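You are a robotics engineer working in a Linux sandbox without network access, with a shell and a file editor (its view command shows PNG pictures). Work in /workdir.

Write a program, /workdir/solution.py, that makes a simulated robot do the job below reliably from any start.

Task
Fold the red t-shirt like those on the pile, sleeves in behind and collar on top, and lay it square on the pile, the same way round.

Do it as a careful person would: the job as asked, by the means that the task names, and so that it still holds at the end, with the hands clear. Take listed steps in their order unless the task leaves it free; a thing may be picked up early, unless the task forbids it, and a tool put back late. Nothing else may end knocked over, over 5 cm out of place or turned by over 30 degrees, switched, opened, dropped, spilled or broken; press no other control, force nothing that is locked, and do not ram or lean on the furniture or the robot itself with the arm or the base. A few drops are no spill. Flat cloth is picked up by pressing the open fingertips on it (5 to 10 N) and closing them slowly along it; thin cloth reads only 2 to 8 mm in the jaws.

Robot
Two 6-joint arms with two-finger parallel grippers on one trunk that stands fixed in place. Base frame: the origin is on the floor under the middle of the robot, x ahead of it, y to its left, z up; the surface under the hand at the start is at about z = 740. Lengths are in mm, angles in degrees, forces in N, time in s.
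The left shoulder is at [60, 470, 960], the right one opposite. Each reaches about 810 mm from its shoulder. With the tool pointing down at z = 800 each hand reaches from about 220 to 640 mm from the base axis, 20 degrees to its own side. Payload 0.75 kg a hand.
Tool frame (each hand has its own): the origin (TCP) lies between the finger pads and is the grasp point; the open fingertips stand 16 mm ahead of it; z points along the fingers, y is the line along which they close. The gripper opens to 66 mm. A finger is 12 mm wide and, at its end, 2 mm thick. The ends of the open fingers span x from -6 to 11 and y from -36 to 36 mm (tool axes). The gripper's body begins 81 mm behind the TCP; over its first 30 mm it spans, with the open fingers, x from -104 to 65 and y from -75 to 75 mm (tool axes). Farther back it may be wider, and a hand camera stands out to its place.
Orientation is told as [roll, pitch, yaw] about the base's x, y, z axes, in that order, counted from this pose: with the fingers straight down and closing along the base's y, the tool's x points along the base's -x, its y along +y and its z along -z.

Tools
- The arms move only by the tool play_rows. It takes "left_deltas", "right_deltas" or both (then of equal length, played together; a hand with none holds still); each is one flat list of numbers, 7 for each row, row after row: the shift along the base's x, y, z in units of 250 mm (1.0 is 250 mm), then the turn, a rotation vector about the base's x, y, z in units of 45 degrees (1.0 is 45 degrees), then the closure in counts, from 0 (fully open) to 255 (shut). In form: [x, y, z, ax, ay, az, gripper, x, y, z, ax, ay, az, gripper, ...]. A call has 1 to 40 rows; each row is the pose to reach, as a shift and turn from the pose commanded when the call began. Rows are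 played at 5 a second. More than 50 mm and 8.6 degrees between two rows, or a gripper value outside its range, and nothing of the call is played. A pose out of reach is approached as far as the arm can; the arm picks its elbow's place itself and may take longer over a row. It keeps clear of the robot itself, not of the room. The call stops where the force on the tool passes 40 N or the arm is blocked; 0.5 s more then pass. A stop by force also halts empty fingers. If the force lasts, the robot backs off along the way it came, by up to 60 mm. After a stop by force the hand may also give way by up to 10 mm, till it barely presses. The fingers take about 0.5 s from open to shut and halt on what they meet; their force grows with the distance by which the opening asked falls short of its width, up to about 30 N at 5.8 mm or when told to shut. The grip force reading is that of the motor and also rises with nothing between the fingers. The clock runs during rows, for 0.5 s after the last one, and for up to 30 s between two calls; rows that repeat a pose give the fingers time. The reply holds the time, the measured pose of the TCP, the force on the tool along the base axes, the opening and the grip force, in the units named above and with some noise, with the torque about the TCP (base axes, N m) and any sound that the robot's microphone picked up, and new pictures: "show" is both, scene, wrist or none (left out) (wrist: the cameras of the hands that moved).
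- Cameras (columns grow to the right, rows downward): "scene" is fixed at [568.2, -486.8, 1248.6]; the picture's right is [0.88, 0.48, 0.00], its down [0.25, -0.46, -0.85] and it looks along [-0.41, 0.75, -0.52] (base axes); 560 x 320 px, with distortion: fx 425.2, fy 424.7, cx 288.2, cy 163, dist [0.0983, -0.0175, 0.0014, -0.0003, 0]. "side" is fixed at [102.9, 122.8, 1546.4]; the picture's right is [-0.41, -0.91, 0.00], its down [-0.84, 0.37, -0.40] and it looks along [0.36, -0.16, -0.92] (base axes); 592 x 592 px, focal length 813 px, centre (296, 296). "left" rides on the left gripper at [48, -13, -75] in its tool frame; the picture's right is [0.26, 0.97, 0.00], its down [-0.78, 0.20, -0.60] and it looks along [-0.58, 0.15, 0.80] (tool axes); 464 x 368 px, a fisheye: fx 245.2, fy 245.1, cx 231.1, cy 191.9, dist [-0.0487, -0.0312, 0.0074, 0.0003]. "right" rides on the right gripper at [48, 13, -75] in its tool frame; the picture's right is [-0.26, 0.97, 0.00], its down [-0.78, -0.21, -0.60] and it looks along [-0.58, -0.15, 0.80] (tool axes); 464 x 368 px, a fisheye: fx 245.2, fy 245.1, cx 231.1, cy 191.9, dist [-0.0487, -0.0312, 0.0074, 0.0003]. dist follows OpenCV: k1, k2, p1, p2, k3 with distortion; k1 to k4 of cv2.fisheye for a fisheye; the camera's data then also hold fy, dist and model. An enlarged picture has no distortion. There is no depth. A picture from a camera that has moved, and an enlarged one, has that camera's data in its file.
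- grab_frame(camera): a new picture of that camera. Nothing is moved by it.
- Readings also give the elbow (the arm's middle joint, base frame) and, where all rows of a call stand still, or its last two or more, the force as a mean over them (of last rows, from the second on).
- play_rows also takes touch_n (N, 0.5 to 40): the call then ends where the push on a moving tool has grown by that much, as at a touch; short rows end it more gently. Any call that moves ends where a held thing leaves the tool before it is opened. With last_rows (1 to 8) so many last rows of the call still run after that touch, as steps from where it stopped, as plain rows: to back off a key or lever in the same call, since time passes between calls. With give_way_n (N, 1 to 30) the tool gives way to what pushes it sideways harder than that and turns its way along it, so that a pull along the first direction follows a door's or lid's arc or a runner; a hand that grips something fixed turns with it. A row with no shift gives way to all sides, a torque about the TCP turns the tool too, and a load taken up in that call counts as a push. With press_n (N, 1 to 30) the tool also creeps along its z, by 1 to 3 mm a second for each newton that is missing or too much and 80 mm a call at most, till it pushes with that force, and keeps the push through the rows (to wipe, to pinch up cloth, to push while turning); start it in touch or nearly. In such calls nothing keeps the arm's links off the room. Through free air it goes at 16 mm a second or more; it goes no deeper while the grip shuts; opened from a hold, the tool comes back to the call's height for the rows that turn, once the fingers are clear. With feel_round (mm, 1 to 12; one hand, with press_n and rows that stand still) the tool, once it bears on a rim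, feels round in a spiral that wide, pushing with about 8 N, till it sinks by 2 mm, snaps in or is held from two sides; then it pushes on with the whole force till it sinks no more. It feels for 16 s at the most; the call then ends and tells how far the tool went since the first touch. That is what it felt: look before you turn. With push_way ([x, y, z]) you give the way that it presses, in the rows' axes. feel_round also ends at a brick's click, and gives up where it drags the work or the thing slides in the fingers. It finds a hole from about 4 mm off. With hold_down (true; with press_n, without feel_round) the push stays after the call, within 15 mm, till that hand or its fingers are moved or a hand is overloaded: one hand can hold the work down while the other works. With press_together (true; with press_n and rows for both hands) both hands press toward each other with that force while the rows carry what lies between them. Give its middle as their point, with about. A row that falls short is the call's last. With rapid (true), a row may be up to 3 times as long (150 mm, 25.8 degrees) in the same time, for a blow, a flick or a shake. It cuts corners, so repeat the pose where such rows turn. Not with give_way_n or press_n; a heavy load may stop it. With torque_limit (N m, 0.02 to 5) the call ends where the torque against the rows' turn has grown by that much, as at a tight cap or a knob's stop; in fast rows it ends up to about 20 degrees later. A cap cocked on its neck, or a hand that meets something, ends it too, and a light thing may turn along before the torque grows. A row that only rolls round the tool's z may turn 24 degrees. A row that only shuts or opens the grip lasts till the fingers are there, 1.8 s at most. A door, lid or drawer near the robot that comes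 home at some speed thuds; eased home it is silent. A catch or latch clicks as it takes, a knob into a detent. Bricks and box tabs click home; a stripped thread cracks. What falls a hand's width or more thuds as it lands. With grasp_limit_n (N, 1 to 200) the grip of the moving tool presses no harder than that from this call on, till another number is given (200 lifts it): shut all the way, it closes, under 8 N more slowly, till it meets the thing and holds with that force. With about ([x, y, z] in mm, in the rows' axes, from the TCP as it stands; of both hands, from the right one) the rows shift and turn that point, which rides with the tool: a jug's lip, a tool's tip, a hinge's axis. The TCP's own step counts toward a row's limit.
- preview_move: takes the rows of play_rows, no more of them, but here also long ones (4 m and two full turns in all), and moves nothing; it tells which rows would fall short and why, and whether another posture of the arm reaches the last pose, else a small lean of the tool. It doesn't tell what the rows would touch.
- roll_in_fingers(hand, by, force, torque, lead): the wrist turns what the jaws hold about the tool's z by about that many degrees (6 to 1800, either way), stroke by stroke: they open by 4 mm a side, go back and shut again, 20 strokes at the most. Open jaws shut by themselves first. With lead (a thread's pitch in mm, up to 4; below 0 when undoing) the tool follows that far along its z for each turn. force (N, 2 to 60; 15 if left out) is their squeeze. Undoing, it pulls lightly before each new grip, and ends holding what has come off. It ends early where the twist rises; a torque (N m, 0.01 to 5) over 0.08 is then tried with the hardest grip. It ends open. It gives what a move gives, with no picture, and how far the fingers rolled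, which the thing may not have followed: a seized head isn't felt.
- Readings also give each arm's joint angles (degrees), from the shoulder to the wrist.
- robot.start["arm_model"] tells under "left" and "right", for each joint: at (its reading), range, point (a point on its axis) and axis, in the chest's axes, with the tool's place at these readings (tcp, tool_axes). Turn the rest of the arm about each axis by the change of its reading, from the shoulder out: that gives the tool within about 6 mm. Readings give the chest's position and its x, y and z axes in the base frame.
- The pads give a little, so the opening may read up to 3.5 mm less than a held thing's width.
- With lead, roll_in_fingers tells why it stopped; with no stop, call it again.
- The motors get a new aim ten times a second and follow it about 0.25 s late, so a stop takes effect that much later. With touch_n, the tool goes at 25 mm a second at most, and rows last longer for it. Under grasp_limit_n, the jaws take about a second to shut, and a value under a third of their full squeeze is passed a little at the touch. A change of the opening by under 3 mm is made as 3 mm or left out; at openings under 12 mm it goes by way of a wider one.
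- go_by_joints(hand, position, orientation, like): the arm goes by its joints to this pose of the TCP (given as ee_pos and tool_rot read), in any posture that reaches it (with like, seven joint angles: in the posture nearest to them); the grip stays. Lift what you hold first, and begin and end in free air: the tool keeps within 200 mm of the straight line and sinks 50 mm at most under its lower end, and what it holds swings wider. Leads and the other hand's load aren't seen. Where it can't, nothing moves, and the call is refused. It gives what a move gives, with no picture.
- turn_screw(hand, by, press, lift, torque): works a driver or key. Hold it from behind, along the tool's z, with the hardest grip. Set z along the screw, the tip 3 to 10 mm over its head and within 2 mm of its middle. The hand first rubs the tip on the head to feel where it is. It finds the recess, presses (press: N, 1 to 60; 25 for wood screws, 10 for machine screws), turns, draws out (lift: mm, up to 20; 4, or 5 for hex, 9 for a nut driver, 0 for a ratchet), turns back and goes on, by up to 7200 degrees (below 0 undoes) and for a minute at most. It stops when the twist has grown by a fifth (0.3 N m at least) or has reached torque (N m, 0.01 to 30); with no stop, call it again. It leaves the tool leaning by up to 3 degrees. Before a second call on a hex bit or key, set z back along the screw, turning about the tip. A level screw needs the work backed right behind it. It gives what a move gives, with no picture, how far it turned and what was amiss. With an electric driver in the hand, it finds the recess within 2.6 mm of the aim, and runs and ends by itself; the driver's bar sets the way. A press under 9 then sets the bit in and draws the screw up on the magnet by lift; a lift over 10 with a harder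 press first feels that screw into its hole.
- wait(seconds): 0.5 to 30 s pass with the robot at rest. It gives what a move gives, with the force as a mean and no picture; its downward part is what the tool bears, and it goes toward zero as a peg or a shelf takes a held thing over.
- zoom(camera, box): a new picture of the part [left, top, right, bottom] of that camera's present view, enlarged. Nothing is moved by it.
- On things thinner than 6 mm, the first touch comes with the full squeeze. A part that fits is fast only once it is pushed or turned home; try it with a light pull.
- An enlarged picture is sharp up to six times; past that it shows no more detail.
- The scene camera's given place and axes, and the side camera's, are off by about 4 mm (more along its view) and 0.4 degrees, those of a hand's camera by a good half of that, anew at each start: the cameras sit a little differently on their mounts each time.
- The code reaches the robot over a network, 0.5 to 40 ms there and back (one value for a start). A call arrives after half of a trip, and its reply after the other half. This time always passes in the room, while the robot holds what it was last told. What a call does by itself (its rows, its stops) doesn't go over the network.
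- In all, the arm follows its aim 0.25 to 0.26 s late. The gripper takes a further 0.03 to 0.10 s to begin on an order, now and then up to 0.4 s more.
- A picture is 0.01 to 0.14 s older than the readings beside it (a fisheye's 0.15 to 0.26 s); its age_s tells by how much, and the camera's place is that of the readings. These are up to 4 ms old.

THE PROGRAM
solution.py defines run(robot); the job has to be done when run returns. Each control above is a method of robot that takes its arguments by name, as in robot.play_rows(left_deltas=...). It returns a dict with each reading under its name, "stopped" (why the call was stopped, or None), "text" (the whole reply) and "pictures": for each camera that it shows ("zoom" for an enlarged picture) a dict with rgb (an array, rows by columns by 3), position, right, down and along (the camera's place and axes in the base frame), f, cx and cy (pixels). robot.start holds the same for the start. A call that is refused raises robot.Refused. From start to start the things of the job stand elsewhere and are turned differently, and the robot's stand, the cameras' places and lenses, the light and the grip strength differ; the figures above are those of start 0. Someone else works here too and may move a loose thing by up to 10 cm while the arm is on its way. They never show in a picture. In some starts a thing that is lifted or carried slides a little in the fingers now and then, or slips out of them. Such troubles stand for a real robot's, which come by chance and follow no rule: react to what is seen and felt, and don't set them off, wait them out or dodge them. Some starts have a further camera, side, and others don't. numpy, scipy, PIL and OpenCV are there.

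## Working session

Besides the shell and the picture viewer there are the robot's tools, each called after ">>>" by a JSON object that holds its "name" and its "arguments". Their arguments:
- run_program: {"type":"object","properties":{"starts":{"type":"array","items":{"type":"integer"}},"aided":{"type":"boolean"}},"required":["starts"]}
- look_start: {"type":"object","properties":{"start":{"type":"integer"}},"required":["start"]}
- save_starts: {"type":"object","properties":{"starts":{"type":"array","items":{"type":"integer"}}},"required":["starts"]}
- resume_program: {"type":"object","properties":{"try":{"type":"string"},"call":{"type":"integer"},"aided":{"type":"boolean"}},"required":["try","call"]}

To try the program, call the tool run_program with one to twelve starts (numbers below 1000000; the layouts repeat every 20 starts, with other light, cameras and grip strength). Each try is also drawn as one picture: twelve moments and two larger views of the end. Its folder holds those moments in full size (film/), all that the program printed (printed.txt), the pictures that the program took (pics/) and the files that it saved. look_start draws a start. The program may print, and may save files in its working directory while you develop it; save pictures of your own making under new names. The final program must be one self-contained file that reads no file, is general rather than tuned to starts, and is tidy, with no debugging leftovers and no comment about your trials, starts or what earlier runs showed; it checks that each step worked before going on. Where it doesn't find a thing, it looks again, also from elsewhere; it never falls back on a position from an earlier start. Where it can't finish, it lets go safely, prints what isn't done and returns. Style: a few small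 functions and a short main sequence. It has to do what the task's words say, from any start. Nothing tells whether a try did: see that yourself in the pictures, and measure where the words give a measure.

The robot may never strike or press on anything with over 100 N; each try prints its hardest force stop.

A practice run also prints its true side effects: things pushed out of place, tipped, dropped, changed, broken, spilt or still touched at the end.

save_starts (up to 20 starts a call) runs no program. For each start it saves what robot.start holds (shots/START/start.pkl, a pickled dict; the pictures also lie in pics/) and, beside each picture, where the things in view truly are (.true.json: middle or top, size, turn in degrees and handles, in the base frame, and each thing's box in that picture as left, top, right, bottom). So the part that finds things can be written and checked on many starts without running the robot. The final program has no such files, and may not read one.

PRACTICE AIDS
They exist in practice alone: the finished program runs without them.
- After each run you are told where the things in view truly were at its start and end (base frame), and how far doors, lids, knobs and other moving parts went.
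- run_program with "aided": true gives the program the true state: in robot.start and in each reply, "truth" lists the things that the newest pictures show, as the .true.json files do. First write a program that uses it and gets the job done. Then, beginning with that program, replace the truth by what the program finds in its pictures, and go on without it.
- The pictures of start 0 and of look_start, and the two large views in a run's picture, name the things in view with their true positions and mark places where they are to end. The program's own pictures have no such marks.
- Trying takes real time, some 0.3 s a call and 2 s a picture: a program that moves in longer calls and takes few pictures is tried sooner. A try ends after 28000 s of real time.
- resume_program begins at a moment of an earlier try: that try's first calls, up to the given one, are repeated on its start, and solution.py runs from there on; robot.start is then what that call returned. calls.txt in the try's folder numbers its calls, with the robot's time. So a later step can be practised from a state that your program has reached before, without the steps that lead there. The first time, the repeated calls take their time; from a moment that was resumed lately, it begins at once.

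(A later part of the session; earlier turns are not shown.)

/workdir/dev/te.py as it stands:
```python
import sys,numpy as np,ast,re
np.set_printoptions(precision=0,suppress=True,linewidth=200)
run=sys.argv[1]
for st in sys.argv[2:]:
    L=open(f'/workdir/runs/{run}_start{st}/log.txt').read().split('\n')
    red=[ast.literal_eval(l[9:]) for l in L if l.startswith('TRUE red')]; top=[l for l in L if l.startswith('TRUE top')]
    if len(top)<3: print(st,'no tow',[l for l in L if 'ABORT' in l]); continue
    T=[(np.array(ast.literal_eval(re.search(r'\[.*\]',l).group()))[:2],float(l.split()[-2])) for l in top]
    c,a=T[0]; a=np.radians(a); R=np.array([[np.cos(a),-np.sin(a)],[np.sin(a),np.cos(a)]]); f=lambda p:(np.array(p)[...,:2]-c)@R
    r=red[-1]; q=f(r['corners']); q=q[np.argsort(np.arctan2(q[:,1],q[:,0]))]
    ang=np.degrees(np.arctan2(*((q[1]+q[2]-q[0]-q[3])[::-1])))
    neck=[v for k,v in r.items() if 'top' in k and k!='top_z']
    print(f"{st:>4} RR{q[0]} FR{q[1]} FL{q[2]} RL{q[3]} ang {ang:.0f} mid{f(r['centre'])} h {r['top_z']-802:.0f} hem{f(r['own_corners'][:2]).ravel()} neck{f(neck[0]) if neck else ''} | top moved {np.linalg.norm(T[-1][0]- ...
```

>>> {"name": "run_program", "arguments": {"starts": [0,1,2,5,6,8,9,11,13,14,16,18], "aided": true}}

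```text
start 0: the program ran to its end; ended at 147 s after 96 calls; force stops 0; side effects: none; picture: runs/017_start0/film.png
truly, at the start (base frame, mm): red t-shirt middle [421.0, 0.0, 742.0], its own corners (two of the hem, then the upper outer ends) [[190.0, -167.0, 742.0], [190.0, 166.0, 742.0], [536.0, 252.0, 743.0], [536.0, -252.0, 743.0]], the middle of its top edge [624.0, 0.0, 742.0], 100% lying open; folded red t-shirt middle [411.0, -410.0, 792.0], turned -90.0 degrees; folded red t-shirt middle [419.0, -403.0, 771.0], turned -88.0 degrees; folded red t-shirt middle [411.0, -412.0, 750.0], turned -91.0 degrees
truly, at the end (base frame, mm): red t-shirt middle [401.0, -417.0, 814.0], its own corners (two of the hem, then the upper outer ends) [[498.0, -376.0, 812.0], [493.0, -447.0, 812.0], [443.0, -455.0, 812.0], [415.0, -451.0, 821.0]], the middle of its top edge [509.0, -419.0, 805.0], 29% lying open; folded red t-shirt middle [405.0, -414.0, 792.0], turned -91.0 degrees; folded red t-shirt middle [419.0, -404.0, 771.0], turned -89.0 degrees; folded red t-shirt middle [411.0, -412.0, 750.0], turned -91.0 degrees
The shirt is folded and lies on the pile.

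start 1: the program ran to its end; ended at 137 s after 91 calls; force stops 0; side effects: none; picture: runs/017_start1/film.png
truly, at the start (base frame, mm): red t-shirt middle [421.0, 0.0, 742.0], its own corners (two of the hem, then the upper outer ends) [[189.0, -167.0, 742.0], [190.0, 166.0, 742.0], [536.0, 252.0, 743.0], [536.0, -253.0, 743.0]], the middle of its top edge [624.0, 0.0, 742.0], 100% lying open; folded red t-shirt middle [376.0, -444.0, 792.0], turned -85.0 degrees; folded red t-shirt middle [383.0, -434.0, 771.0], turned -84.0 degrees; folded red t-shirt middle [378.0, -443.0, 750.0], turned -86.0 degrees
truly, at the end (base frame, mm): red t-shirt middle [363.0, -454.0, 814.0], its own corners (two of the hem, then the upper outer ends) [[461.0, -401.0, 812.0], [464.0, -482.0, 812.0], [386.0, -430.0, 813.0], [389.0, -505.0, 818.0]], the middle of its top edge [472.0, -448.0, 809.0], 27% lying open; folded red t-shirt middle [375.0, -445.0, 792.0], turned -85.0 degrees; folded red t-shirt middle [383.0, -434.0, 771.0], turned -84.0 degrees; folded red t-shirt middle [378.0, -443.0, 750.0], turned -86.0 degrees
The shirt is folded and lies on the pile.

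start 2: the program ran to its end; ended at 135 s after 91 calls; force stops 0; side effects: none; picture: runs/017_start2/film.png
truly, at the start (base frame, mm): red t-shirt middle [421.0, 0.0, 742.0], its own corners (two of the hem, then the upper outer ends) [[189.0, -167.0, 742.0], [190.0, 166.0, 742.0], [536.0, 252.0, 743.0], [536.0, -253.0, 743.0]], the middle of its top edge [624.0, 0.0, 742.0], 100% lying open; folded red t-shirt middle [305.0, -353.0, 792.0], turned -89.0 degrees; folded red t-shirt middle [312.0, -346.0, 771.0], turned -88.0 degrees; folded red t-shirt middle [305.0, -354.0, 750.0], turned -90.0 degrees
truly, at the end (base frame, mm): red t-shirt middle [291.0, -347.0, 813.0], its own corners (two of the hem, then the upper outer ends) [[379.0, -288.0, 812.0], [385.0, -361.0, 814.0], [305.0, -306.0, 812.0], [314.0, -387.0, 818.0]], the middle of its top edge [401.0, -341.0, 808.0], 28% lying open; folded red t-shirt middle [293.0, -365.0, 792.0], turned -86.0 degrees; folded red t-shirt middle [312.0, -346.0, 771.0], turned -87.0 degrees; folded red t-shirt middle [305.0, -354.0, 750.0], turned -90.0 degrees
The shirt is folded but not stacked as it should be: it does not lie square on the pile.

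start 5: the program ran to its end; ended at 143 s after 116 calls; force stops 0; side effects: none; picture: runs/017_start5/film.png
truly, at the start (base frame, mm): red t-shirt middle [421.0, 0.0, 742.0], its own corners (two of the hem, then the upper outer ends) [[189.0, -167.0, 742.0], [190.0, 166.0, 742.0], [536.0, 252.0, 743.0], [536.0, -253.0, 743.0]], the middle of its top edge [624.0, 0.0, 742.0], 100% lying open; folded red t-shirt middle [390.0, -401.0, 792.0], turned -98.0 degrees; folded red t-shirt middle [396.0, -402.0, 771.0], turned -97.0 degrees; folded red t-shirt middle [389.0, -409.0, 750.0], turned -99.0 degrees
truly, at the end (base frame, mm): red t-shirt middle [383.0, -409.0, 814.0], its own corners (two of the hem, then the upper outer ends) [[473.0, -376.0, 812.0], [469.0, -438.0, 813.0], [427.0, -392.0, 812.0], [401.0, -463.0, 816.0]], the middle of its top edge [498.0, -418.0, 801.0], 29% lying open; folded red t-shirt middle [382.0, -406.0, 792.0], turned -100.0 degrees; folded red t-shirt middle [395.0, -402.0, 771.0], turned -97.0 degrees; folded red t-shirt middle [389.0, -409.0, 750.0], turned -99.0 degrees
The shirt is folded and lies on the pile.

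start 6: the program ran to its end; ended at 136 s after 90 calls; force stops 0; side effects: none; picture: runs/017_start6/film.png
truly, at the start (base frame, mm): red t-shirt middle [421.0, 0.0, 742.0], its own corners (two of the hem, then the upper outer ends) [[189.0, -167.0, 742.0], [190.0, 166.0, 742.0], [536.0, 252.0, 743.0], [536.0, -253.0, 743.0]], the middle of its top edge [624.0, 0.0, 742.0], 100% lying open; folded red t-shirt middle [348.0, -373.0, 792.0], turned -96.0 degrees; folded red t-shirt middle [353.0, -372.0, 771.0], turned -95.0 degrees; folded red t-shirt middle [347.0, -380.0, 750.0], turned -97.0 degrees
truly, at the end (base frame, mm): red t-shirt middle [329.0, -377.0, 816.0], its own corners (two of the hem, then the upper outer ends) [[428.0, -341.0, 811.0], [413.0, -382.0, 815.0], [375.0, -403.0, 813.0], [359.0, -385.0, 813.0]], the middle of its top edge [435.0, -394.0, 805.0], 28% lying open; folded red t-shirt middle [342.0, -377.0, 792.0], turned -97.0 degrees; folded red t-shirt middle [353.0, -373.0, 771.0], turned -95.0 degrees; folded red t-shirt middle [347.0, -380.0, 750.0], turned -97.0 degrees
The shirt is folded and lies on the pile.

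start 8: the program ran to its end; ended at 146 s after 93 calls; force stops 0; side effects: none; picture: runs/017_start8/film.png
truly, at the start (base frame, mm): red t-shirt middle [421.0, 0.0, 742.0], its own corners (two of the hem, then the upper outer ends) [[189.0, -167.0, 742.0], [190.0, 166.0, 742.0], [536.0, 252.0, 743.0], [536.0, -253.0, 743.0]], the middle of its top edge [624.0, 0.0, 742.0], 100% lying open; folded red t-shirt middle [355.0, -356.0, 792.0], turned -98.0 degrees; folded red t-shirt middle [361.0, -358.0, 771.0], turned -97.0 degrees; folded red t-shirt middle [354.0, -365.0, 750.0], turned -100.0 degrees
truly, at the end (base frame, mm): red t-shirt middle [353.0, -366.0, 815.0], its own corners (two of the hem, then the upper outer ends) [[452.0, -350.0, 812.0], [438.0, -389.0, 814.0], [383.0, -352.0, 807.0], [354.0, -388.0, 827.0]], the middle of its top edge [454.0, -400.0, 810.0], 29% lying open; folded red t-shirt middle [348.0, -359.0, 792.0], turned -101.0 degrees; folded red t-shirt middle [360.0, -358.0, 771.0], turned -97.0 degrees; folded red t-shirt middle [354.0, -365.0, 750.0], turned -100.0 degrees
The shirt is folded but not stacked as it should be: it does not lie square on the pile.

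start 9: the program ran to its end; ended at 91 s after 75 calls; force stops 1, the hardest at 40 N; side effects: give tee is still touched; picture: runs/017_start9/film.png
truly, at the start (base frame, mm): red t-shirt middle [421.0, 0.0, 742.0], its own corners (two of the hem, then the upper outer ends) [[189.0, -167.0, 742.0], [190.0, 166.0, 742.0], [536.0, 252.0, 743.0], [536.0, -253.0, 743.0]], the middle of its top edge [624.0, 0.0, 742.0], 100% lying open; folded red t-shirt middle [342.0, -442.0, 792.0], turned -74.0 degrees; folded red t-shirt middle [347.0, -434.0, 771.0], turned -73.0 degrees
truly, at the end (base frame, mm): red t-shirt middle [350.0, -37.0, 753.0], its own corners (two of the hem, then the upper outer ends) [[248.0, -47.0, 751.0], [279.0, 33.0, 749.0], [284.0, -31.0, 750.0], [390.0, -52.0, 754.0]], the middle of its top edge [236.0, -29.0, 744.0], 28% lying open; folded red t-shirt middle [347.0, -434.0, 771.0], turned -73.0 degrees; folded red t-shirt middle [342.0, -442.0, 792.0], turned -74.0 degrees; folded red t-shirt middle [344.0, -439.0, 750.0], turned -76.0 degrees
turn_round: an arm was stopped (stopped in row 28 (left hand): the force on the tool passed its limit at 40 N (the readings are from after the stop); the commanded pose is now the measured one); trying again
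The shirt is folded but not stacked as it should be: row 1 steps farther than a row can; nothing moved.

start 11: the program ran to its end; ended at 134 s after 91 calls; force stops 0; side effects: none; picture: runs/017_start11/film.png
truly, at the start (base frame, mm): red t-shirt middle [421.0, 0.0, 742.0], its own corners (two of the hem, then the upper outer ends) [[190.0, -167.0, 742.0], [190.0, 166.0, 742.0], [536.0, 252.0, 743.0], [536.0, -252.0, 743.0]], the middle of its top edge [624.0, 0.0, 742.0], 100% lying open; folded red t-shirt middle [404.0, -440.0, 792.0], turned -63.0 degrees; folded red t-shirt middle [406.0, -437.0, 771.0], turned -62.0 degrees; folded red t-shirt middle [405.0, -446.0, 750.0], turned -64.0 degrees
truly, at the end (base frame, mm): red t-shirt middle [385.0, -439.0, 814.0], its own corners (two of the hem, then the upper outer ends) [[457.0, -355.0, 812.0], [500.0, -423.0, 813.0], [396.0, -420.0, 807.0], [380.0, -422.0, 818.0]], the middle of its top edge [475.0, -391.0, 809.0], 29% lying open; folded red t-shirt middle [403.0, -444.0, 792.0], turned -63.0 degrees; folded red t-shirt middle [406.0, -437.0, 771.0], turned -62.0 degrees; folded red t-shirt middle [405.0, -446.0, 750.0], turned -64.0 degrees
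The shirt is folded but not stacked as it should be: it does not lie square on the pile.

start 13: the program ran to its end; ended at 133 s after 90 calls; force stops 0; side effects: none; picture: runs/017_start13/film.png
truly, at the start (base frame, mm): red t-shirt middle [421.0, 0.0, 742.0], its own corners (two of the hem, then the upper outer ends) [[189.0, -167.0, 742.0], [190.0, 166.0, 742.0], [536.0, 252.0, 743.0], [536.0, -253.0, 743.0]], the middle of its top edge [624.0, 0.0, 742.0], 100% lying open; folded red t-shirt middle [386.0, -448.0, 792.0], turned -65.0 degrees; folded red t-shirt middle [389.0, -445.0, 771.0], turned -64.0 degrees; folded red t-shirt middle [387.0, -453.0, 750.0], turned -66.0 degrees
truly, at the end (base frame, mm): red t-shirt middle [373.0, -455.0, 814.0], its own corners (two of the hem, then the upper outer ends) [[447.0, -372.0, 811.0], [475.0, -437.0, 816.0], [380.0, -418.0, 808.0], [377.0, -471.0, 816.0]], the middle of its top edge [463.0, -411.0, 809.0], 29% lying open; folded red t-shirt middle [383.0, -455.0, 792.0], turned -66.0 degrees; folded red t-shirt middle [389.0, -446.0, 771.0], turned -64.0 degrees; folded red t-shirt middle [387.0, -453.0, 750.0], turned -66.0 degrees
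The shirt is folded and lies on the pile.

start 14: the program ran to its end; ended at 159 s after 101 calls; force stops 0; side effects: none; picture: runs/017_start14/film.png
truly, at the start (base frame, mm): red t-shirt middle [421.0, 0.0, 742.0], its own corners (two of the hem, then the upper outer ends) [[189.0, -167.0, 742.0], [190.0, 166.0, 742.0], [536.0, 252.0, 743.0], [536.0, -253.0, 743.0]], the middle of its top edge [624.0, 0.0, 742.0], 100% lying open; folded red t-shirt middle [442.0, -400.0, 792.0], turned -114.0 degrees; folded red t-shirt middle [447.0, -396.0, 771.0], turned -113.0 degrees; folded red t-shirt middle [439.0, -397.0, 750.0], turned -115.0 degrees
truly, at the end (base frame, mm): red t-shirt middle [435.0, -411.0, 813.0], its own corners (two of the hem, then the upper outer ends) [[543.0, -416.0, 812.0], [508.0, -481.0, 812.0], [478.0, -432.0, 815.0], [462.0, -409.0, 808.0]], the middle of its top edge [521.0, -466.0, 813.0], 30% lying open; folded red t-shirt middle [429.0, -404.0, 792.0], turned -118.0 degrees; folded red t-shirt middle [447.0, -396.0, 771.0], turned -113.0 degrees; folded red t-shirt middle [439.0, -397.0, 750.0], turned -115.0 degrees
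The shirt is folded but not stacked as it should be: it does not lie square on the pile.

start 16: the program ran to its end; ended at 143 s after 90 calls; force stops 0; side effects: none; picture: runs/017_start16/film.png
truly, at the start (base frame, mm): red t-shirt middle [421.0, 0.0, 742.0], its own corners (two of the hem, then the upper outer ends) [[189.0, -167.0, 742.0], [190.0, 166.0, 742.0], [536.0, 252.0, 743.0], [536.0, -253.0, 743.0]], the middle of its top edge [624.0, 0.0, 742.0], 100% lying open; folded red t-shirt middle [443.0, -385.0, 792.0], turned -100.0 degrees; folded red t-shirt middle [448.0, -388.0, 771.0], turned -99.0 degrees; folded red t-shirt middle [441.0, -393.0, 750.0], turned -102.0 degrees
truly, at the end (base frame, mm): red t-shirt middle [438.0, -390.0, 814.0], its own corners (two of the hem, then the upper outer ends) [[544.0, -378.0, 813.0], [509.0, -451.0, 812.0], [496.0, -399.0, 810.0], [476.0, -407.0, 817.0]], the middle of its top edge [541.0, -408.0, 808.0], 28% lying open; folded red t-shirt middle [421.0, -395.0, 792.0], turned -106.0 degrees; folded red t-shirt middle [447.0, -389.0, 771.0], turned -99.0 degrees; folded red t-shirt middle [441.0, -393.0, 750.0], turned -102.0 degrees
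The shirt is folded and lies on the pile.

start 18: the program ran to its end; ended at 135 s after 99 calls; force stops 0; side effects: none; picture: runs/017_start18/film.png
truly, at the start (base frame, mm): red t-shirt middle [421.0, 0.0, 742.0], its own corners (two of the hem, then the upper outer ends) [[189.0, -167.0, 742.0], [190.0, 166.0, 742.0], [536.0, 252.0, 743.0], [536.0, -253.0, 743.0]], the middle of its top edge [624.0, 0.0, 742.0], 100% lying open; folded red t-shirt middle [307.0, -377.0, 792.0], turned -89.0 degrees; folded red t-shirt middle [314.0, -371.0, 771.0], turned -88.0 degrees; folded red t-shirt middle [307.0, -379.0, 750.0], turned -91.0 degrees
truly, at the end (base frame, mm): red t-shirt middle [291.0, -378.0, 814.0], its own corners (two of the hem, then the upper outer ends) [[386.0, -341.0, 813.0], [374.0, -418.0, 811.0], [329.0, -347.0, 807.0], [289.0, -405.0, 815.0]], the middle of its top edge [407.0, -362.0, 804.0], 29% lying open; folded red t-shirt middle [304.0, -380.0, 792.0], turned -89.0 degrees; folded red t-shirt middle [314.0, -371.0, 771.0], turned -88.0 degrees; folded red t-shirt middle [307.0, -379.0, 750.0], turned -91.0 degrees
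stack: an arm was stopped (stopped in row 4 (right hand): the arm was blocked (arm near the robot's body); the commanded pose is now the measured one); trying again
The shirt is folded but not stacked as it should be: the shirt does not lie as it should.
```

```bash
cd /workdir/dev; python3 te.py 017 0 1 2 5 6 8 9 11 13 14 16 18; python3 mix.py 017 r-2 4 400 0 1 2 5 6 8 11 13 14 16 18 9; cat mix.py
```

```text
   0 RR[-106.  -92.] FR[  86. -108.] FL[90. 95.] RL[-101.   87.] ang -1 mid[-10.  -7.] h 33 hem[ 87.  34.  82. -37.] neck | top moved 7 -1
   1 RR[-109.  -90.] FR[  88. -101.] FL[89. 94.] RL[-110.   77.] ang 1 mid[-14.  -9.] h 34 hem[ 88.  35.  84. -46.] neck | top moved 1 0
   2 RR[-102.  -92.] FR[ 99. -69.] FL[ 72. 114.] RL[-115.   86.] ang 8 mid[-14.   6.] h 34 hem[75. 64. 80. -9.] neck | top moved 17 3
   5 RR[-91. -98.] FR[104. -94.] FL[102.  79.] RL[-113.   74.] ang 1 mid[-6. -9.] h 34 hem[ 79.  36.  83. -26.] neck | top moved 9 -2
   6 RR[-114.  -92.] FR[  84. -103.] FL[76. 98.] RL[-121.   82.] ang 1 mid[-18.  -6.] h 37 hem[76. 40. 66. -2.] neck | top moved 7 -1
   8 RR[-103.  -84.] FR[  86. -124.] FL[104.  88.] RL[-96.  73.] ang -4 mid[ -1. -10.] h 36 hem[ 95.  19.  87. -21.] neck | top moved 8 -3
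9 no tow []
  11 RR[-104.  -92.] FR[ 97. -84.] FL[ 88. 110.] RL[-120.   90.] ang 4 mid[-16.  10.] h 36 hem[ 86.  52.  93. -28.] neck | top moved 4 0
  13 RR[-106.  -91.] FR[ 95. -85.] FL[ 93. 102.] RL[-119.   86.] ang 3 mid[-15.  -1.] h 35 hem[ 87.  43.  85. -28.] neck | top moved 8 -1
  14 RR[-105.  -97.] FR[  76. -131.] FL[105.  87.] RL[-97.  83.] ang -5 mid[ -2. -13.] h 37 hem[ 99.  26.  93. -47.] neck | top moved 14 -4
  16 RR[-107.  -91.] FR[  91. -100.] FL[92. 95.] RL[-97.  88.] ang -0 mid[-4. -6.] h 33 hem[ 98.  24.  76. -54.] neck | top moved 24 -6
18 no tow []
import sys,glob
from cam import *; from montage import montage
run=sys.argv[1]; ims=[];L=[]; what=sys.argv[2].split(','); cols=int(sys.argv[3]); w=int(sys.argv[4])
for st in sys.argv[5:]:
    d=f'/workdir/runs/{run}_start{st}/pics/'
    for k in what:
        cam={'s':'side','l':'left','r':'right','e':'right','c':'scene'}[k[0]]; fs=sorted(glob.glob(d+f'*_{cam}.png'))
        try: f=fs[int(k[1:] or -1)]
        except IndexError: ims.append(np.zeros((300,330,3),np.uint8)); L.append(''); continue
        p=load(f); c=p['position']
        if k[0]=='s': im=topview(p,z=750,x0=190,x1=690,y0=-275,y1=275,s=1.6)
        elif k[0]=='e':
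            import re
            t=open(f'/workdir/runs/{run}_start{st}/printed.txt').read()
            im=topview(p,z=815,x0=c[0]-250,x1=c[0]+130,y0=c[1]-210,y1=c[1]+210,s=1.25)
        elif k[0]=='c': im=p['rgb'][:,:350]
        else: im=p['rgb'][0:320,55:405]
        ims.append(im); L.append(f'{st} {f[-len(cam)-8:-4]}')
montage(ims,'/workdir/dev/m1.png',cols,w,L)
```

View /workdir/dev/m1.png

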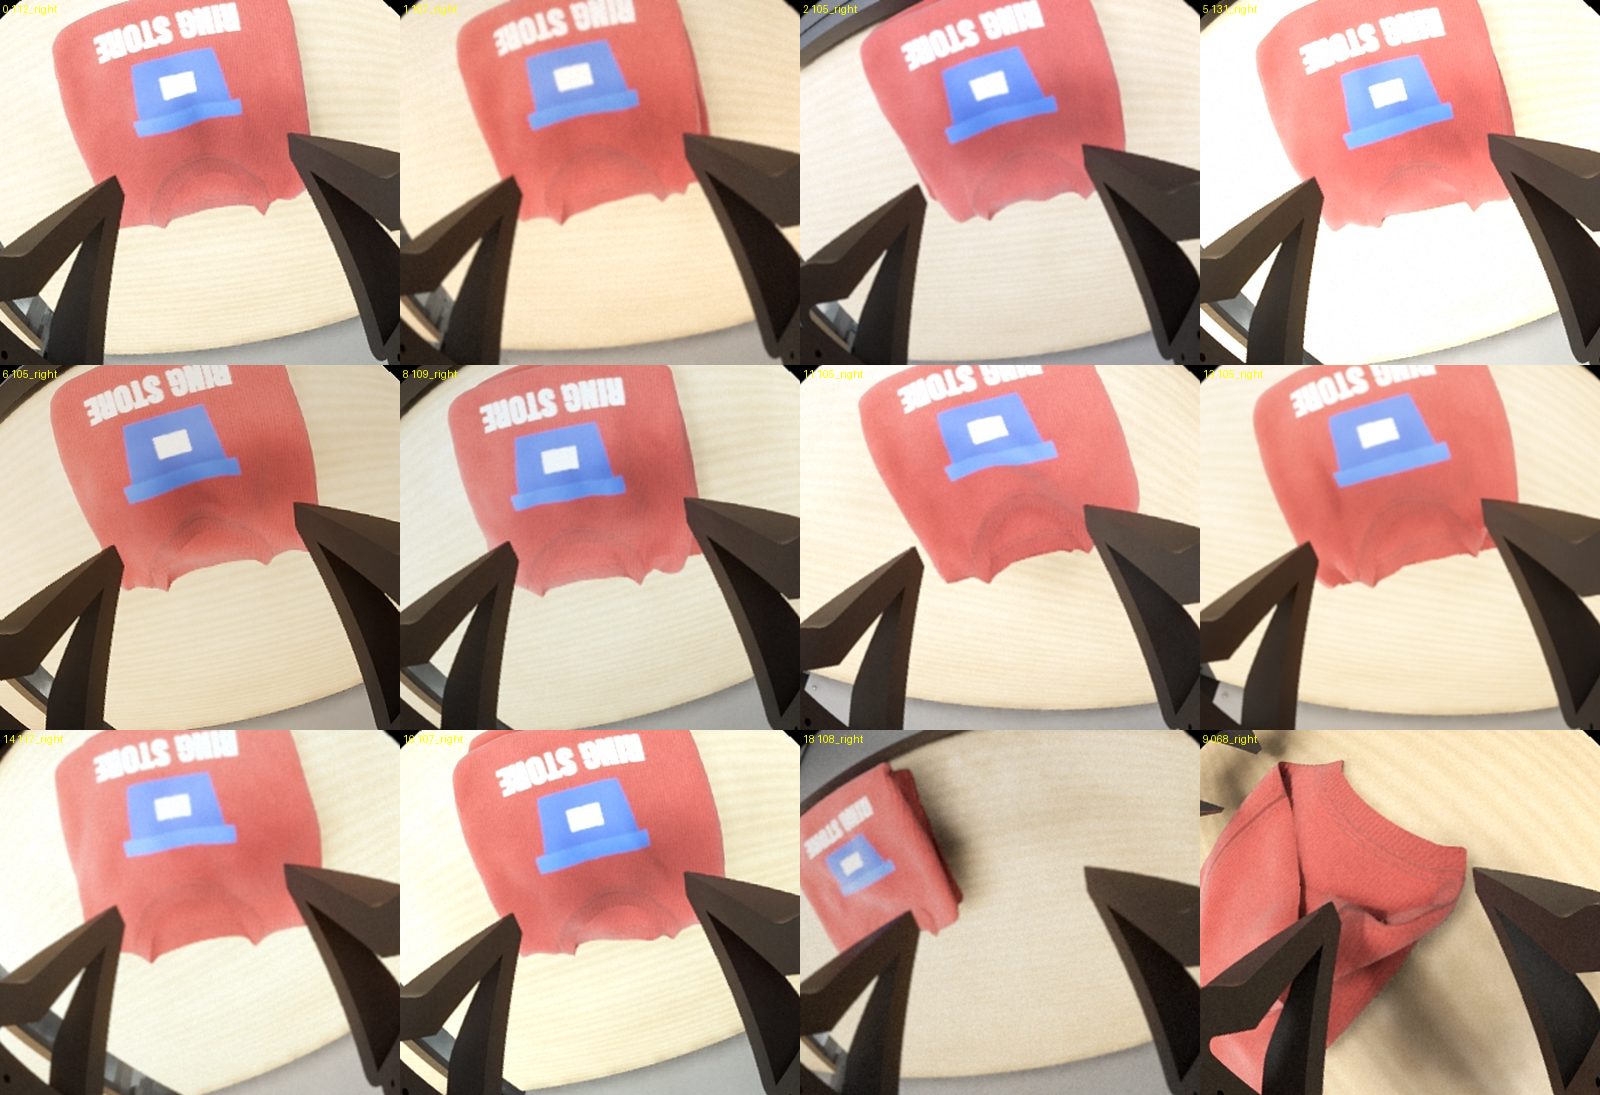

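```bash
cd /workdir/runs; tail -22 017_start9/log.txt | cut -c1-330; echo; tail -25 017_start18/log.txt | cut -c1-300
```

```text
pinch right 3.8 shift [ 5.1 -2. ] lean [-18.6 -35.9] skew [-2.5  1.4 -0.7]
  fold:586 t=73.7/554 l aim=[630.4  73.  759.  123.    0.    0. ] lag=[-5.4  3.  -2.6] F=[-0.6, -0.1, 0.5] gap=5.9
  fold:586 t=73.7/554 r aim=[ 649.1  -65.1  759.  -123.     0.     0. ] lag=[-6.3 -1.3 -2.9] F=[-2.7, -1.3, 0.6] gap=3.2
  fold:589 t=78.8/644 l aim=[263.3  50.2 773.   87.8   0.   15. ] lag=[0.1 0.8 7.1] F=[0.3, -1.3, 1.9] gap=4.6
  fold:589 t=78.8/644 r aim=[254.1 -89.2 773.  -79.    0.  -15. ] lag=[-2.1 -1.3  7. ] F=[-0.3, 0.4, 0.6] gap=3.0
  let_go:563 t=81.0/676 l aim=[241.7  60.6 881.   87.8   0.    0. ] lag=[-1.4  8.1 -7.3] F=[0.1, 1.3, -1.5] gap=24.6
  let_go:563 t=81.0/676 r aim=[ 235.8 -104.8  881.   -79.     0.     0. ] lag=[-0.8 -6.7 -4.9] F=[-0.4, -0.5, -1.4] gap=23.2
  survey:425 t=84.2/680 l aim=[ 300.  200. 1010.    0.    0.    0.] lag=[-3.6 -0.5 -3.9] F=[0.5, 0.0, -1.6] gap=65.6
  survey:425 t=84.2/680 r aim=[ 300. -200. 1010.    0.    0.    0.] lag=[-2.9 -1.4 -4. ] F=[-0.2, 1.4, -1.1] gap=65.9
survey [307.9   1.9 183.8] None [218.4 203.9   4. ] seen 0.98
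TRUE red {'centre': [330.0, -11.0, 754.0], 'corners': [[427.0, -87.0, 752.0], [421.0, 92.0, 752.0], [240.0, 92.0, 742.0], [228.0, -109.0, 759.0]], 'top_z': 788.0, 'own_corners': [[239.0, -50.0, 750.0], [245.0, 33.0, 749.0], [269.0, -24.0, 751.0], [376.0, -23.0, 753.0]], 'lies_open': 0.29, 'neck': [216.0, -32.0, 742.0]}
  slide:505 t=90.4/772 l aim=[488.2  64.6 741.  -27.6   0.    0. ] lag=[-69.2   3.9   2.4] F=[6.2, -5.0, 1.3] gap=0.0
  slide:505 t=90.4/772 r aim=[ 399.4 -123.9  741.   -27.6    0.     0. ] lag=[-4.3  5.5  6.9] F=[-0.1, 0.1, 4.0] gap=0.0
   >> stopped in row 28 (left hand): the force on the tool passed its limit at 40 N (the readings are from after the stop); the commanded pose is now the measured one ['stops so far: 1, the hardest at 40 N', 'stopped in row 28 (left hand): the force on the tool passed its limit at 40 N (the readings are from after the stop); the
PRINT turn_round: an arm was stopped (stopped in row 28 (left hand): the force on the tool passed its limit at 40 N (the readings are from after the stop); the commanded pose is now the measured one); trying again
  stand_clear:698 t=90.4/778 l aim=[488.2  64.6 741.  -27.6   0.    0. ] lag=[-69.2   3.9   2.4] F=[6.2, -5.0, 1.3] gap=0.0
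  stand_clear:698 t=90.4/778 r aim=[ 399.4 -123.9  741.   -27.6    0.     0. ] lag=[-4.3  5.5  6.9] F=[-0.1, 0.1, 4.0] gap=0.0
   >> stopped in row 28 (left hand): the force on the tool passed its limit at 40 N (the readings are from after the stop); the commanded pose is now the measured one ['stops so far: 1, the hardest at 40 N', 'stopped in row 28 (left hand): the force on the tool passed its limit at 40 N (the readings are from after the stop); the
PRINT The shirt is folded but not stacked as it should be: row 1 steps farther than a row can; nothing moved.
  stand_clear:698 t=90.4/782 l aim=[488.2  64.6 741.  -27.6   0.    0. ] lag=[-69.2   3.9   2.4] F=[6.2, -5.0, 1.3] gap=0.0
  stand_clear:698 t=90.4/782 r aim=[ 399.4 -123.9  741.   -27.6    0.     0. ] lag=[-4.3  5.5  6.9] F=[-0.1, 0.1, 4.0] gap=0.0
   >> stopped in row 28 (left hand): the force on the tool passed its limit at 40 N (the readings are from after the stop); the commanded pose is now the measured one ['stops so far: 1, the hardest at 40 N', 'stopped in row 28 (left hand): the force on the tool passed its limit at 40 N (the readings are from after the stop); the

  stand_clear:698 t=125.4/1196 r aim=[ 191.9 -476.9  822.   -46.1    0.     0. ] lag=[ 9.4 11.9  0.9] F=[-0.2, 0.6, 1.0] gap=26.2
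   >> None ["right hand out of reach, approached as far as the arm can: row 1 (row 1: the arm would meet the robot's body; short by 14.0 mm and 3.0 degrees)", 'stops so far: 1']
  stand_clear:698 t=126.1/1205 l aim=[ 300.  200. 1010.    0.    0.    0.] lag=[-0.5  1.  -1.7] F=[-1.3, 1.5, -0.7] gap=66.0
  stand_clear:698 t=126.1/1205 r aim=[ 191.9 -476.9  846.5  -46.1    0.     0. ] lag=[  8.1  11.4 -23.6] F=[1.5, 0.2, -1.8] gap=26.2
   >> None ["right hand out of reach, approached as far as the arm can: row 1 (row 1: the arm would meet the robot's body; short by 27.0 mm and 4.0 degrees)", 'stops so far: 1']
  stand_clear:698 t=126.9/1212 l aim=[ 300.  200. 1010.    0.    0.    0.] lag=[-0.1  1.4  0.4] F=[-1.3, 1.1, -1.2] gap=66.0
  stand_clear:698 t=126.9/1212 r aim=[ 191.9 -476.9  858.8  -46.1    0.     0. ] lag=[  8.2  10.5 -31.4] F=[2.9, 0.2, -1.4] gap=26.2
   >> None ["right hand out of reach, approached as far as the arm can: row 1 (row 1: the arm would meet the robot's body; short by 34.0 mm and 4.0 degrees)", 'stops so far: 1']
  stand_clear:698 t=128.2/1217 l aim=[ 300.  200. 1010.    0.    0.    0.] lag=[0.2 0.2 1. ] F=[-2.3, 2.4, -1.1] gap=66.0
  stand_clear:698 t=128.2/1217 r aim=[ 191.9 -476.9  920.   -46.1    0.     0. ] lag=[-5.  -1.6 -4.9] F=[0.2, 1.4, -2.2] gap=26.2
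   >> None ['stops so far: 1']
  survey:425 t=130.6/1218 l aim=[ 300.  200. 1010.    0.    0.    0.] lag=[ 0.3 -0.2  1.4] F=[-1.2, 1.7, -1.2] gap=66.0
  survey:425 t=130.6/1218 r aim=[ 300. -200. 1010.    0.    0.    0.] lag=[-2.7 -4.2 -6.5] F=[-2.8, -3.8, -1.5] gap=66.0
   >> None ['stops so far: 1']
survey [ 393.2 -102.   119.9] None [220.2 203.6   3.3] seen 0.0
TRUE red {'centre': [291.0, -378.0, 814.0], 'corners': [[403.0, -461.0, 820.0], [392.0, -280.0, 823.0], [191.0, -296.0, 813.0], [195.0, -468.0, 814.0]], 'top_z': 834.0, 'own_corners': [[386.0, -341.0, 813.0], [374.0, -418.0, 811.0], [329.0, -347.0, 807.0], [289.0, -405.0, 815.0]], 'lies_open': 0.29,
  survey:425 t=132.2/1223 l aim=[ 380.  220. 1000.    0.    0.    0.] lag=[-2.9 -1.3  1.1] F=[-3.3, 3.0, -1.5] gap=0.0
  survey:425 t=132.2/1223 r aim=[ 380. -220. 1000.    0.    0.    0.] lag=[-2.5 -3.9 -5.4] F=[-3.8, -2.9, -1.7] gap=0.0
   >> None ['stops so far: 1']
survey [ 461.2 -160.   139.9] None [220.2 203.6   3.3] seen 0.0
TRUE red {'centre': [291.0, -378.0, 814.0], 'corners': [[403.0, -461.0, 820.0], [392.0, -280.0, 823.0], [191.0, -296.0, 813.0], [195.0, -468.0, 814.0]], 'top_z': 834.0, 'own_corners': [[386.0, -341.0, 813.0], [374.0, -418.0, 811.0], [329.0, -347.0, 807.0], [289.0, -405.0, 815.0]], 'lies_open': 0.29,
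PRINT The shirt is folded but not stacked as it should be: the shirt does not lie as it should.
  stand_clear:698 t=134.5/1228 l aim=[ 380.  220. 1000.    0.    0.    0.] lag=[-1.8 -2.2  1.2] F=[-0.1, -0.3, 0.3] gap=24.0
  stand_clear:698 t=134.5/1228 r aim=[ 380. -220. 1000.    0.    0.    0.] lag=[-1.6 -3.5 -5.4] F=[-1.9, -1.1, -1.5] gap=24.0
   >> None ['stops so far: 1']
```

```bash
cd /workdir/runs; for s in 0 1 2 5 6 8 11 13 14 16; do echo == $s $(head -1 017_start$s/log.txt); grep -E '^(pile|tow|TRUE top)' 017_start$s/log.txt | cut -c1-220 | tail -6; done
```

```text
== 0 {'s': 0.6, 'noside': 1}
pile [ 409.8 -408.2    1.1] None [218.9 189.    1.5] seen 0.95
TRUE top [411.0, -410.0, 792.0] 0.0 0
tow [469.9 -35.3  87.6] [ 409.8 -408.2    1.1] [-77.6 -67. ] [ 66.8  37.5 -18.  -56.5 -69.7 -60.7 -31.8 -19.  -16.8 -18.5] turn at corner 29.485911667530026
pile [ 413.3 -415.8   -1.9] None [220.2 207.8   6.1] seen 0.96
TRUE top [405.0, -414.0, 792.0] -1.0 0
TRUE top [405.0, -414.0, 792.0] -1.0 0
== 1 {'s': 0.72, 'h0': 112, 'ch': 132}
pile [ 371.6 -446.5    6.2] None [218.1 187.1   2.1] seen 0.98
TRUE top [376.0, -444.0, 792.0] 5.0 0
tow [462.3 -32.6  91. ] [ 371.6 -446.5    6.2] [-77.6 -60.6] [ 50.   18.6 -29.4 -57.9 -62.2 -47.9 -22.9 -14.9 -14.6 -16.6] turn at corner 24.9579986449069
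pile [ 369.7 -453.6    6.1] None [223.8 203.5   1.6] seen 0.96
TRUE top [375.0, -445.0, 792.0] 5.0 0
TRUE top [375.0, -445.0, 792.0] 5.0 0
== 2 {'s': 0.84, 'h0': 105, 'ch': 110, 'kb': 32}
pile [ 306.2 -357.3    2.8] None [215.5 184.2   4.4] seen 0.96
TRUE top [305.0, -353.0, 792.0] 1.0 0
tow [468.9 -39.5  89.8] [ 306.2 -357.3    2.8] [-73.2 -69. ] [ 65.2  22.3 -31.3 -65.1 -78.5 -77.6 -45.4 -15.1   4.7  12.8] turn at corner -9.25334832996671
pile [ 305.1 -354.6    7.4] None [217.  193.4  11.7] seen 0.69
TRUE top [293.0, -365.0, 792.0] 4.0 0
TRUE top [293.0, -365.0, 792.0] 4.0 0
== 5 {'s': 0.6, 'tw1': 1.4, 'h0': 100, 'ch': 135, 'cpeak': 0.4, 'kwide': 0, 'noside': 1}
pile [ 388.8 -401.6   -8.1] None [217.9 187.6   1.7] seen 0.94
TRUE top [390.0, -401.0, 792.0] -8.0 0
tow [475.6 -22.3  91.1] [ 388.8 -401.6   -8.1] [-79.9 -67.5] [ 53.1  21.2 -19.3 -50.8 -66.8 -63.8 -34.9 -19.8 -16.7 -18.9] turn at corner 29.01304600323651
pile [ 392.9 -412.2   -6.1] None [226.4 206.5  -0.2] seen 0.87
TRUE top [382.0, -406.0, 792.0] -10.0 0
TRUE top [382.0, -406.0, 792.0] -10.0 0
== 6 {'s': 0.72, 'dx1': 10, 'b1': -8}
pile [ 343.8 -369.9   -6.2] None [220.8 189.2   4.2] seen 0.96
TRUE top [348.0, -373.0, 792.0] -6.0 0
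tow [471.1 -34.7  90.5] [ 343.8 -369.9   -6.2] [-78.3 -64.8] [ 67.3  31.8 -26.7 -63.3 -74.  -66.3 -35.6 -17.8 -13.6 -15.6] turn at corner 24.320261207275067
pile [ 335.3 -378.6   -4.8] None [229.3 210.9   4.4] seen 0.87
TRUE top [342.0, -377.0, 792.0] -7.0 0
TRUE top [342.0, -377.0, 792.0] -7.0 0
== 8 {'s': 0.72, 'arc1': 0.85, 'h0': 112, 'ch': 132}
pile [ 348.9 -356.1   -8.8] None [219.6 188.    3.7] seen 0.96
TRUE top [355.0, -356.0, 792.0] -8.0 0
tow [475.9 -33.3  89.1] [ 348.9 -356.1   -8.8] [-77.  -62.1] [ 68.7  32.5 -22.  -60.1 -75.2 -69.1 -37.2 -19.8 -16.  -18.1] turn at corner 27.938766560370144
pile [ 353.  -371.6  -10.9] None [226.7 214.2  -0.8] seen 0.95
TRUE top [348.0, -359.0, 792.0] -11.0 0
TRUE top [348.0, -359.0, 792.0] -11.0 0
== 11 {'s': 0.72, 'h0': 100, 'ch': 135, 'cpeak': 0.4, 'kwide': 0}
pile [ 403.  -442.8   27.3] None [216.6 185.2   2.9] seen 1.0
TRUE top [404.0, -440.0, 792.0] 27.0 0
tow [470.4 -27.5  94.1] [ 403.  -442.8   27.3] [-77.2 -66.5] [-41.4 -42.6 -40.8 -34.2 -23.5 -11.2  -9.6 -11.9 -13.9 -15. ] turn at corner 18.812002085683122
pile [ 390.9 -439.6   33.9] None [222.7 210.6   5.4] seen 0.95
TRUE top [403.0, -444.0, 792.0] 27.0 0
TRUE top [403.0, -444.0, 792.0] 27.0 0
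== 13 {'s': 0.84}
pile [ 383.2 -450.1   25.8] None [219.3 187.3   2.7] seen 1.0
TRUE top [386.0, -448.0, 792.0] 25.0 0
tow [464.3 -35.9  89.5] [ 383.2 -450.1   25.8] [-77.2 -67.5] [-41.1 -41.8 -39.3 -32.5 -21.9 -10.2  -8.8 -11.3 -13.3 -14.5] turn at corner 17.47683071548829
pile [ 381.8 -454.7   27.5] None [221.  213.5   6. ] seen 0.91
TRUE top [383.0, -455.0, 792.0] 24.0 0
TRUE top [383.0, -455.0, 792.0] 24.0 0
== 14 {'s': 0.6, 'tw1': 1.4, 'h0': 112, 'ch': 132, 'noside': 1}
pile [ 443.6 -399.9  -25. ] None [217.8 187.    1.1] seen 1.0
TRUE top [442.0, -400.0, 792.0] -24.0 0
tow [472.2 -29.3  90.4] [ 443.6 -399.9  -25. ] [-77.1 -69.1] [ 61.4  13.2 -21.3 -23.9 -32.3 -80.1 -58.8 -32.4 -24.  -26.3] turn at corner 44.12760901349084
pile [ 438.6 -416.8  -27.9] None [220.1 231.9  -7.2] seen 1.0
TRUE top [429.0, -404.0, 792.0] -28.0 0
TRUE top [429.0, -404.0, 792.0] -28.0 0
== 16 {'s': 0.72, 'dx1': 10, 'b1': -8, 'h0': 105, 'ch': 110, 'kb': 32}
pile [ 441.  -386.4   -9.7] None [218.8 188.2   2. ] seen 0.94
TRUE top [443.0, -385.0, 792.0] -10.0 0
tow [461.3 -41.5  91.4] [ 441.  -386.4   -9.7] [-77.2 -65.7] [ 79.3  28.8 -16.5 -35.6 -50.5 -81.5 -47.4 -27.5 -22.9 -25.2] turn at corner 40.93005668006065
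pile [ 435.4 -395.   -10.1] None [230.9 217.1   2.7] seen 0.93
TRUE top [421.0, -395.0, 792.0] -16.0 0
TRUE top [421.0, -395.0, 792.0] -16.0 0
```

```bash
cd /workdir/dev; python3 sv.py 017 5 4 400 0 1 2 5 6 8 9 11 13 14 16 18; cp m1.png m2.png; cat sv.py; ls ../runs/017_start9/pics ../runs/017_start9/film
```

```text
import sys,glob
from cam import *; from montage import montage
# rectified side (or left cam) views at each survey
run=sys.argv[1]; idx=[int(i) for i in sys.argv[2].split(',')]; cols=int(sys.argv[3]); w=int(sys.argv[4]); ims=[];L=[]
for st in sys.argv[5:]:
    d=f'/workdir/runs/{run}_start{st}/pics/'; fs=sorted(glob.glob(d+'*_side.png'))
    for i in idx:
        if i>=len(fs): ims.append(np.zeros((300,300,3),np.uint8)); L.append(''); continue
        ims.append(topview(load(fs[i]),z=748,x0=180,x1=680,y0=-230,y1=230,s=1.3)); L.append(f'{st} s{i}')
montage(ims,'/workdir/dev/m1.png',cols,w,L)
../runs/017_start9/film:
00_0s.png
01_3s.png
02_12s.png
03_23s.png
04_33s.png
05_42s.png
06_47s.png
07_61s.png
08_63s.png
09_79s.png
10_84s.png
11_91s.png

../runs/017_start9/pics:
000_left.json
000_left.png
000_right.json
000_right.png
000_scene.json
000_scene.png
000_side.json
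000_side.png
002_left.json
002_left.png
003_right.json
003_right.png
004_scene.json
004_scene.png
005_side.json
005_side.png
007_left.json
007_left.png
008_right.json
008_right.png
009_scene.json
009_scene.png
010_side.json
010_side.png
014_left.json
014_left.png
015_right.json
015_right.png
016_scene.json
016_scene.png
017_side.json
017_side.png
019_right.json
019_right.png
020_left.json
020_left.png
032_left.json
032_left.png
033_right.json
033_right.png
034_scene.json
034_scene.png
035_side.json
035_side.png
039_left.json
039_left.png
040_right.json
040_right.png
041_scene.json
041_scene.png
042_side.json
042_side.png
044_left.json
044_left.png
045_right.json
045_right.png
057_left.json
057_left.png
058_right.json
058_right.png
059_scene.json
059_scene.png
060_side.json
060_side.png
062_left.json
062_left.png
063_right.json
063_right.png
064_scene.json
064_scene.png
065_side.json
065_side.png
067_left.json
067_left.png
068_right.json
068_right.png
080_left.json
080_left.png
081_right.json
081_right.png
082_scene.json
082_scene.png
083_side.json
083_side.png
```

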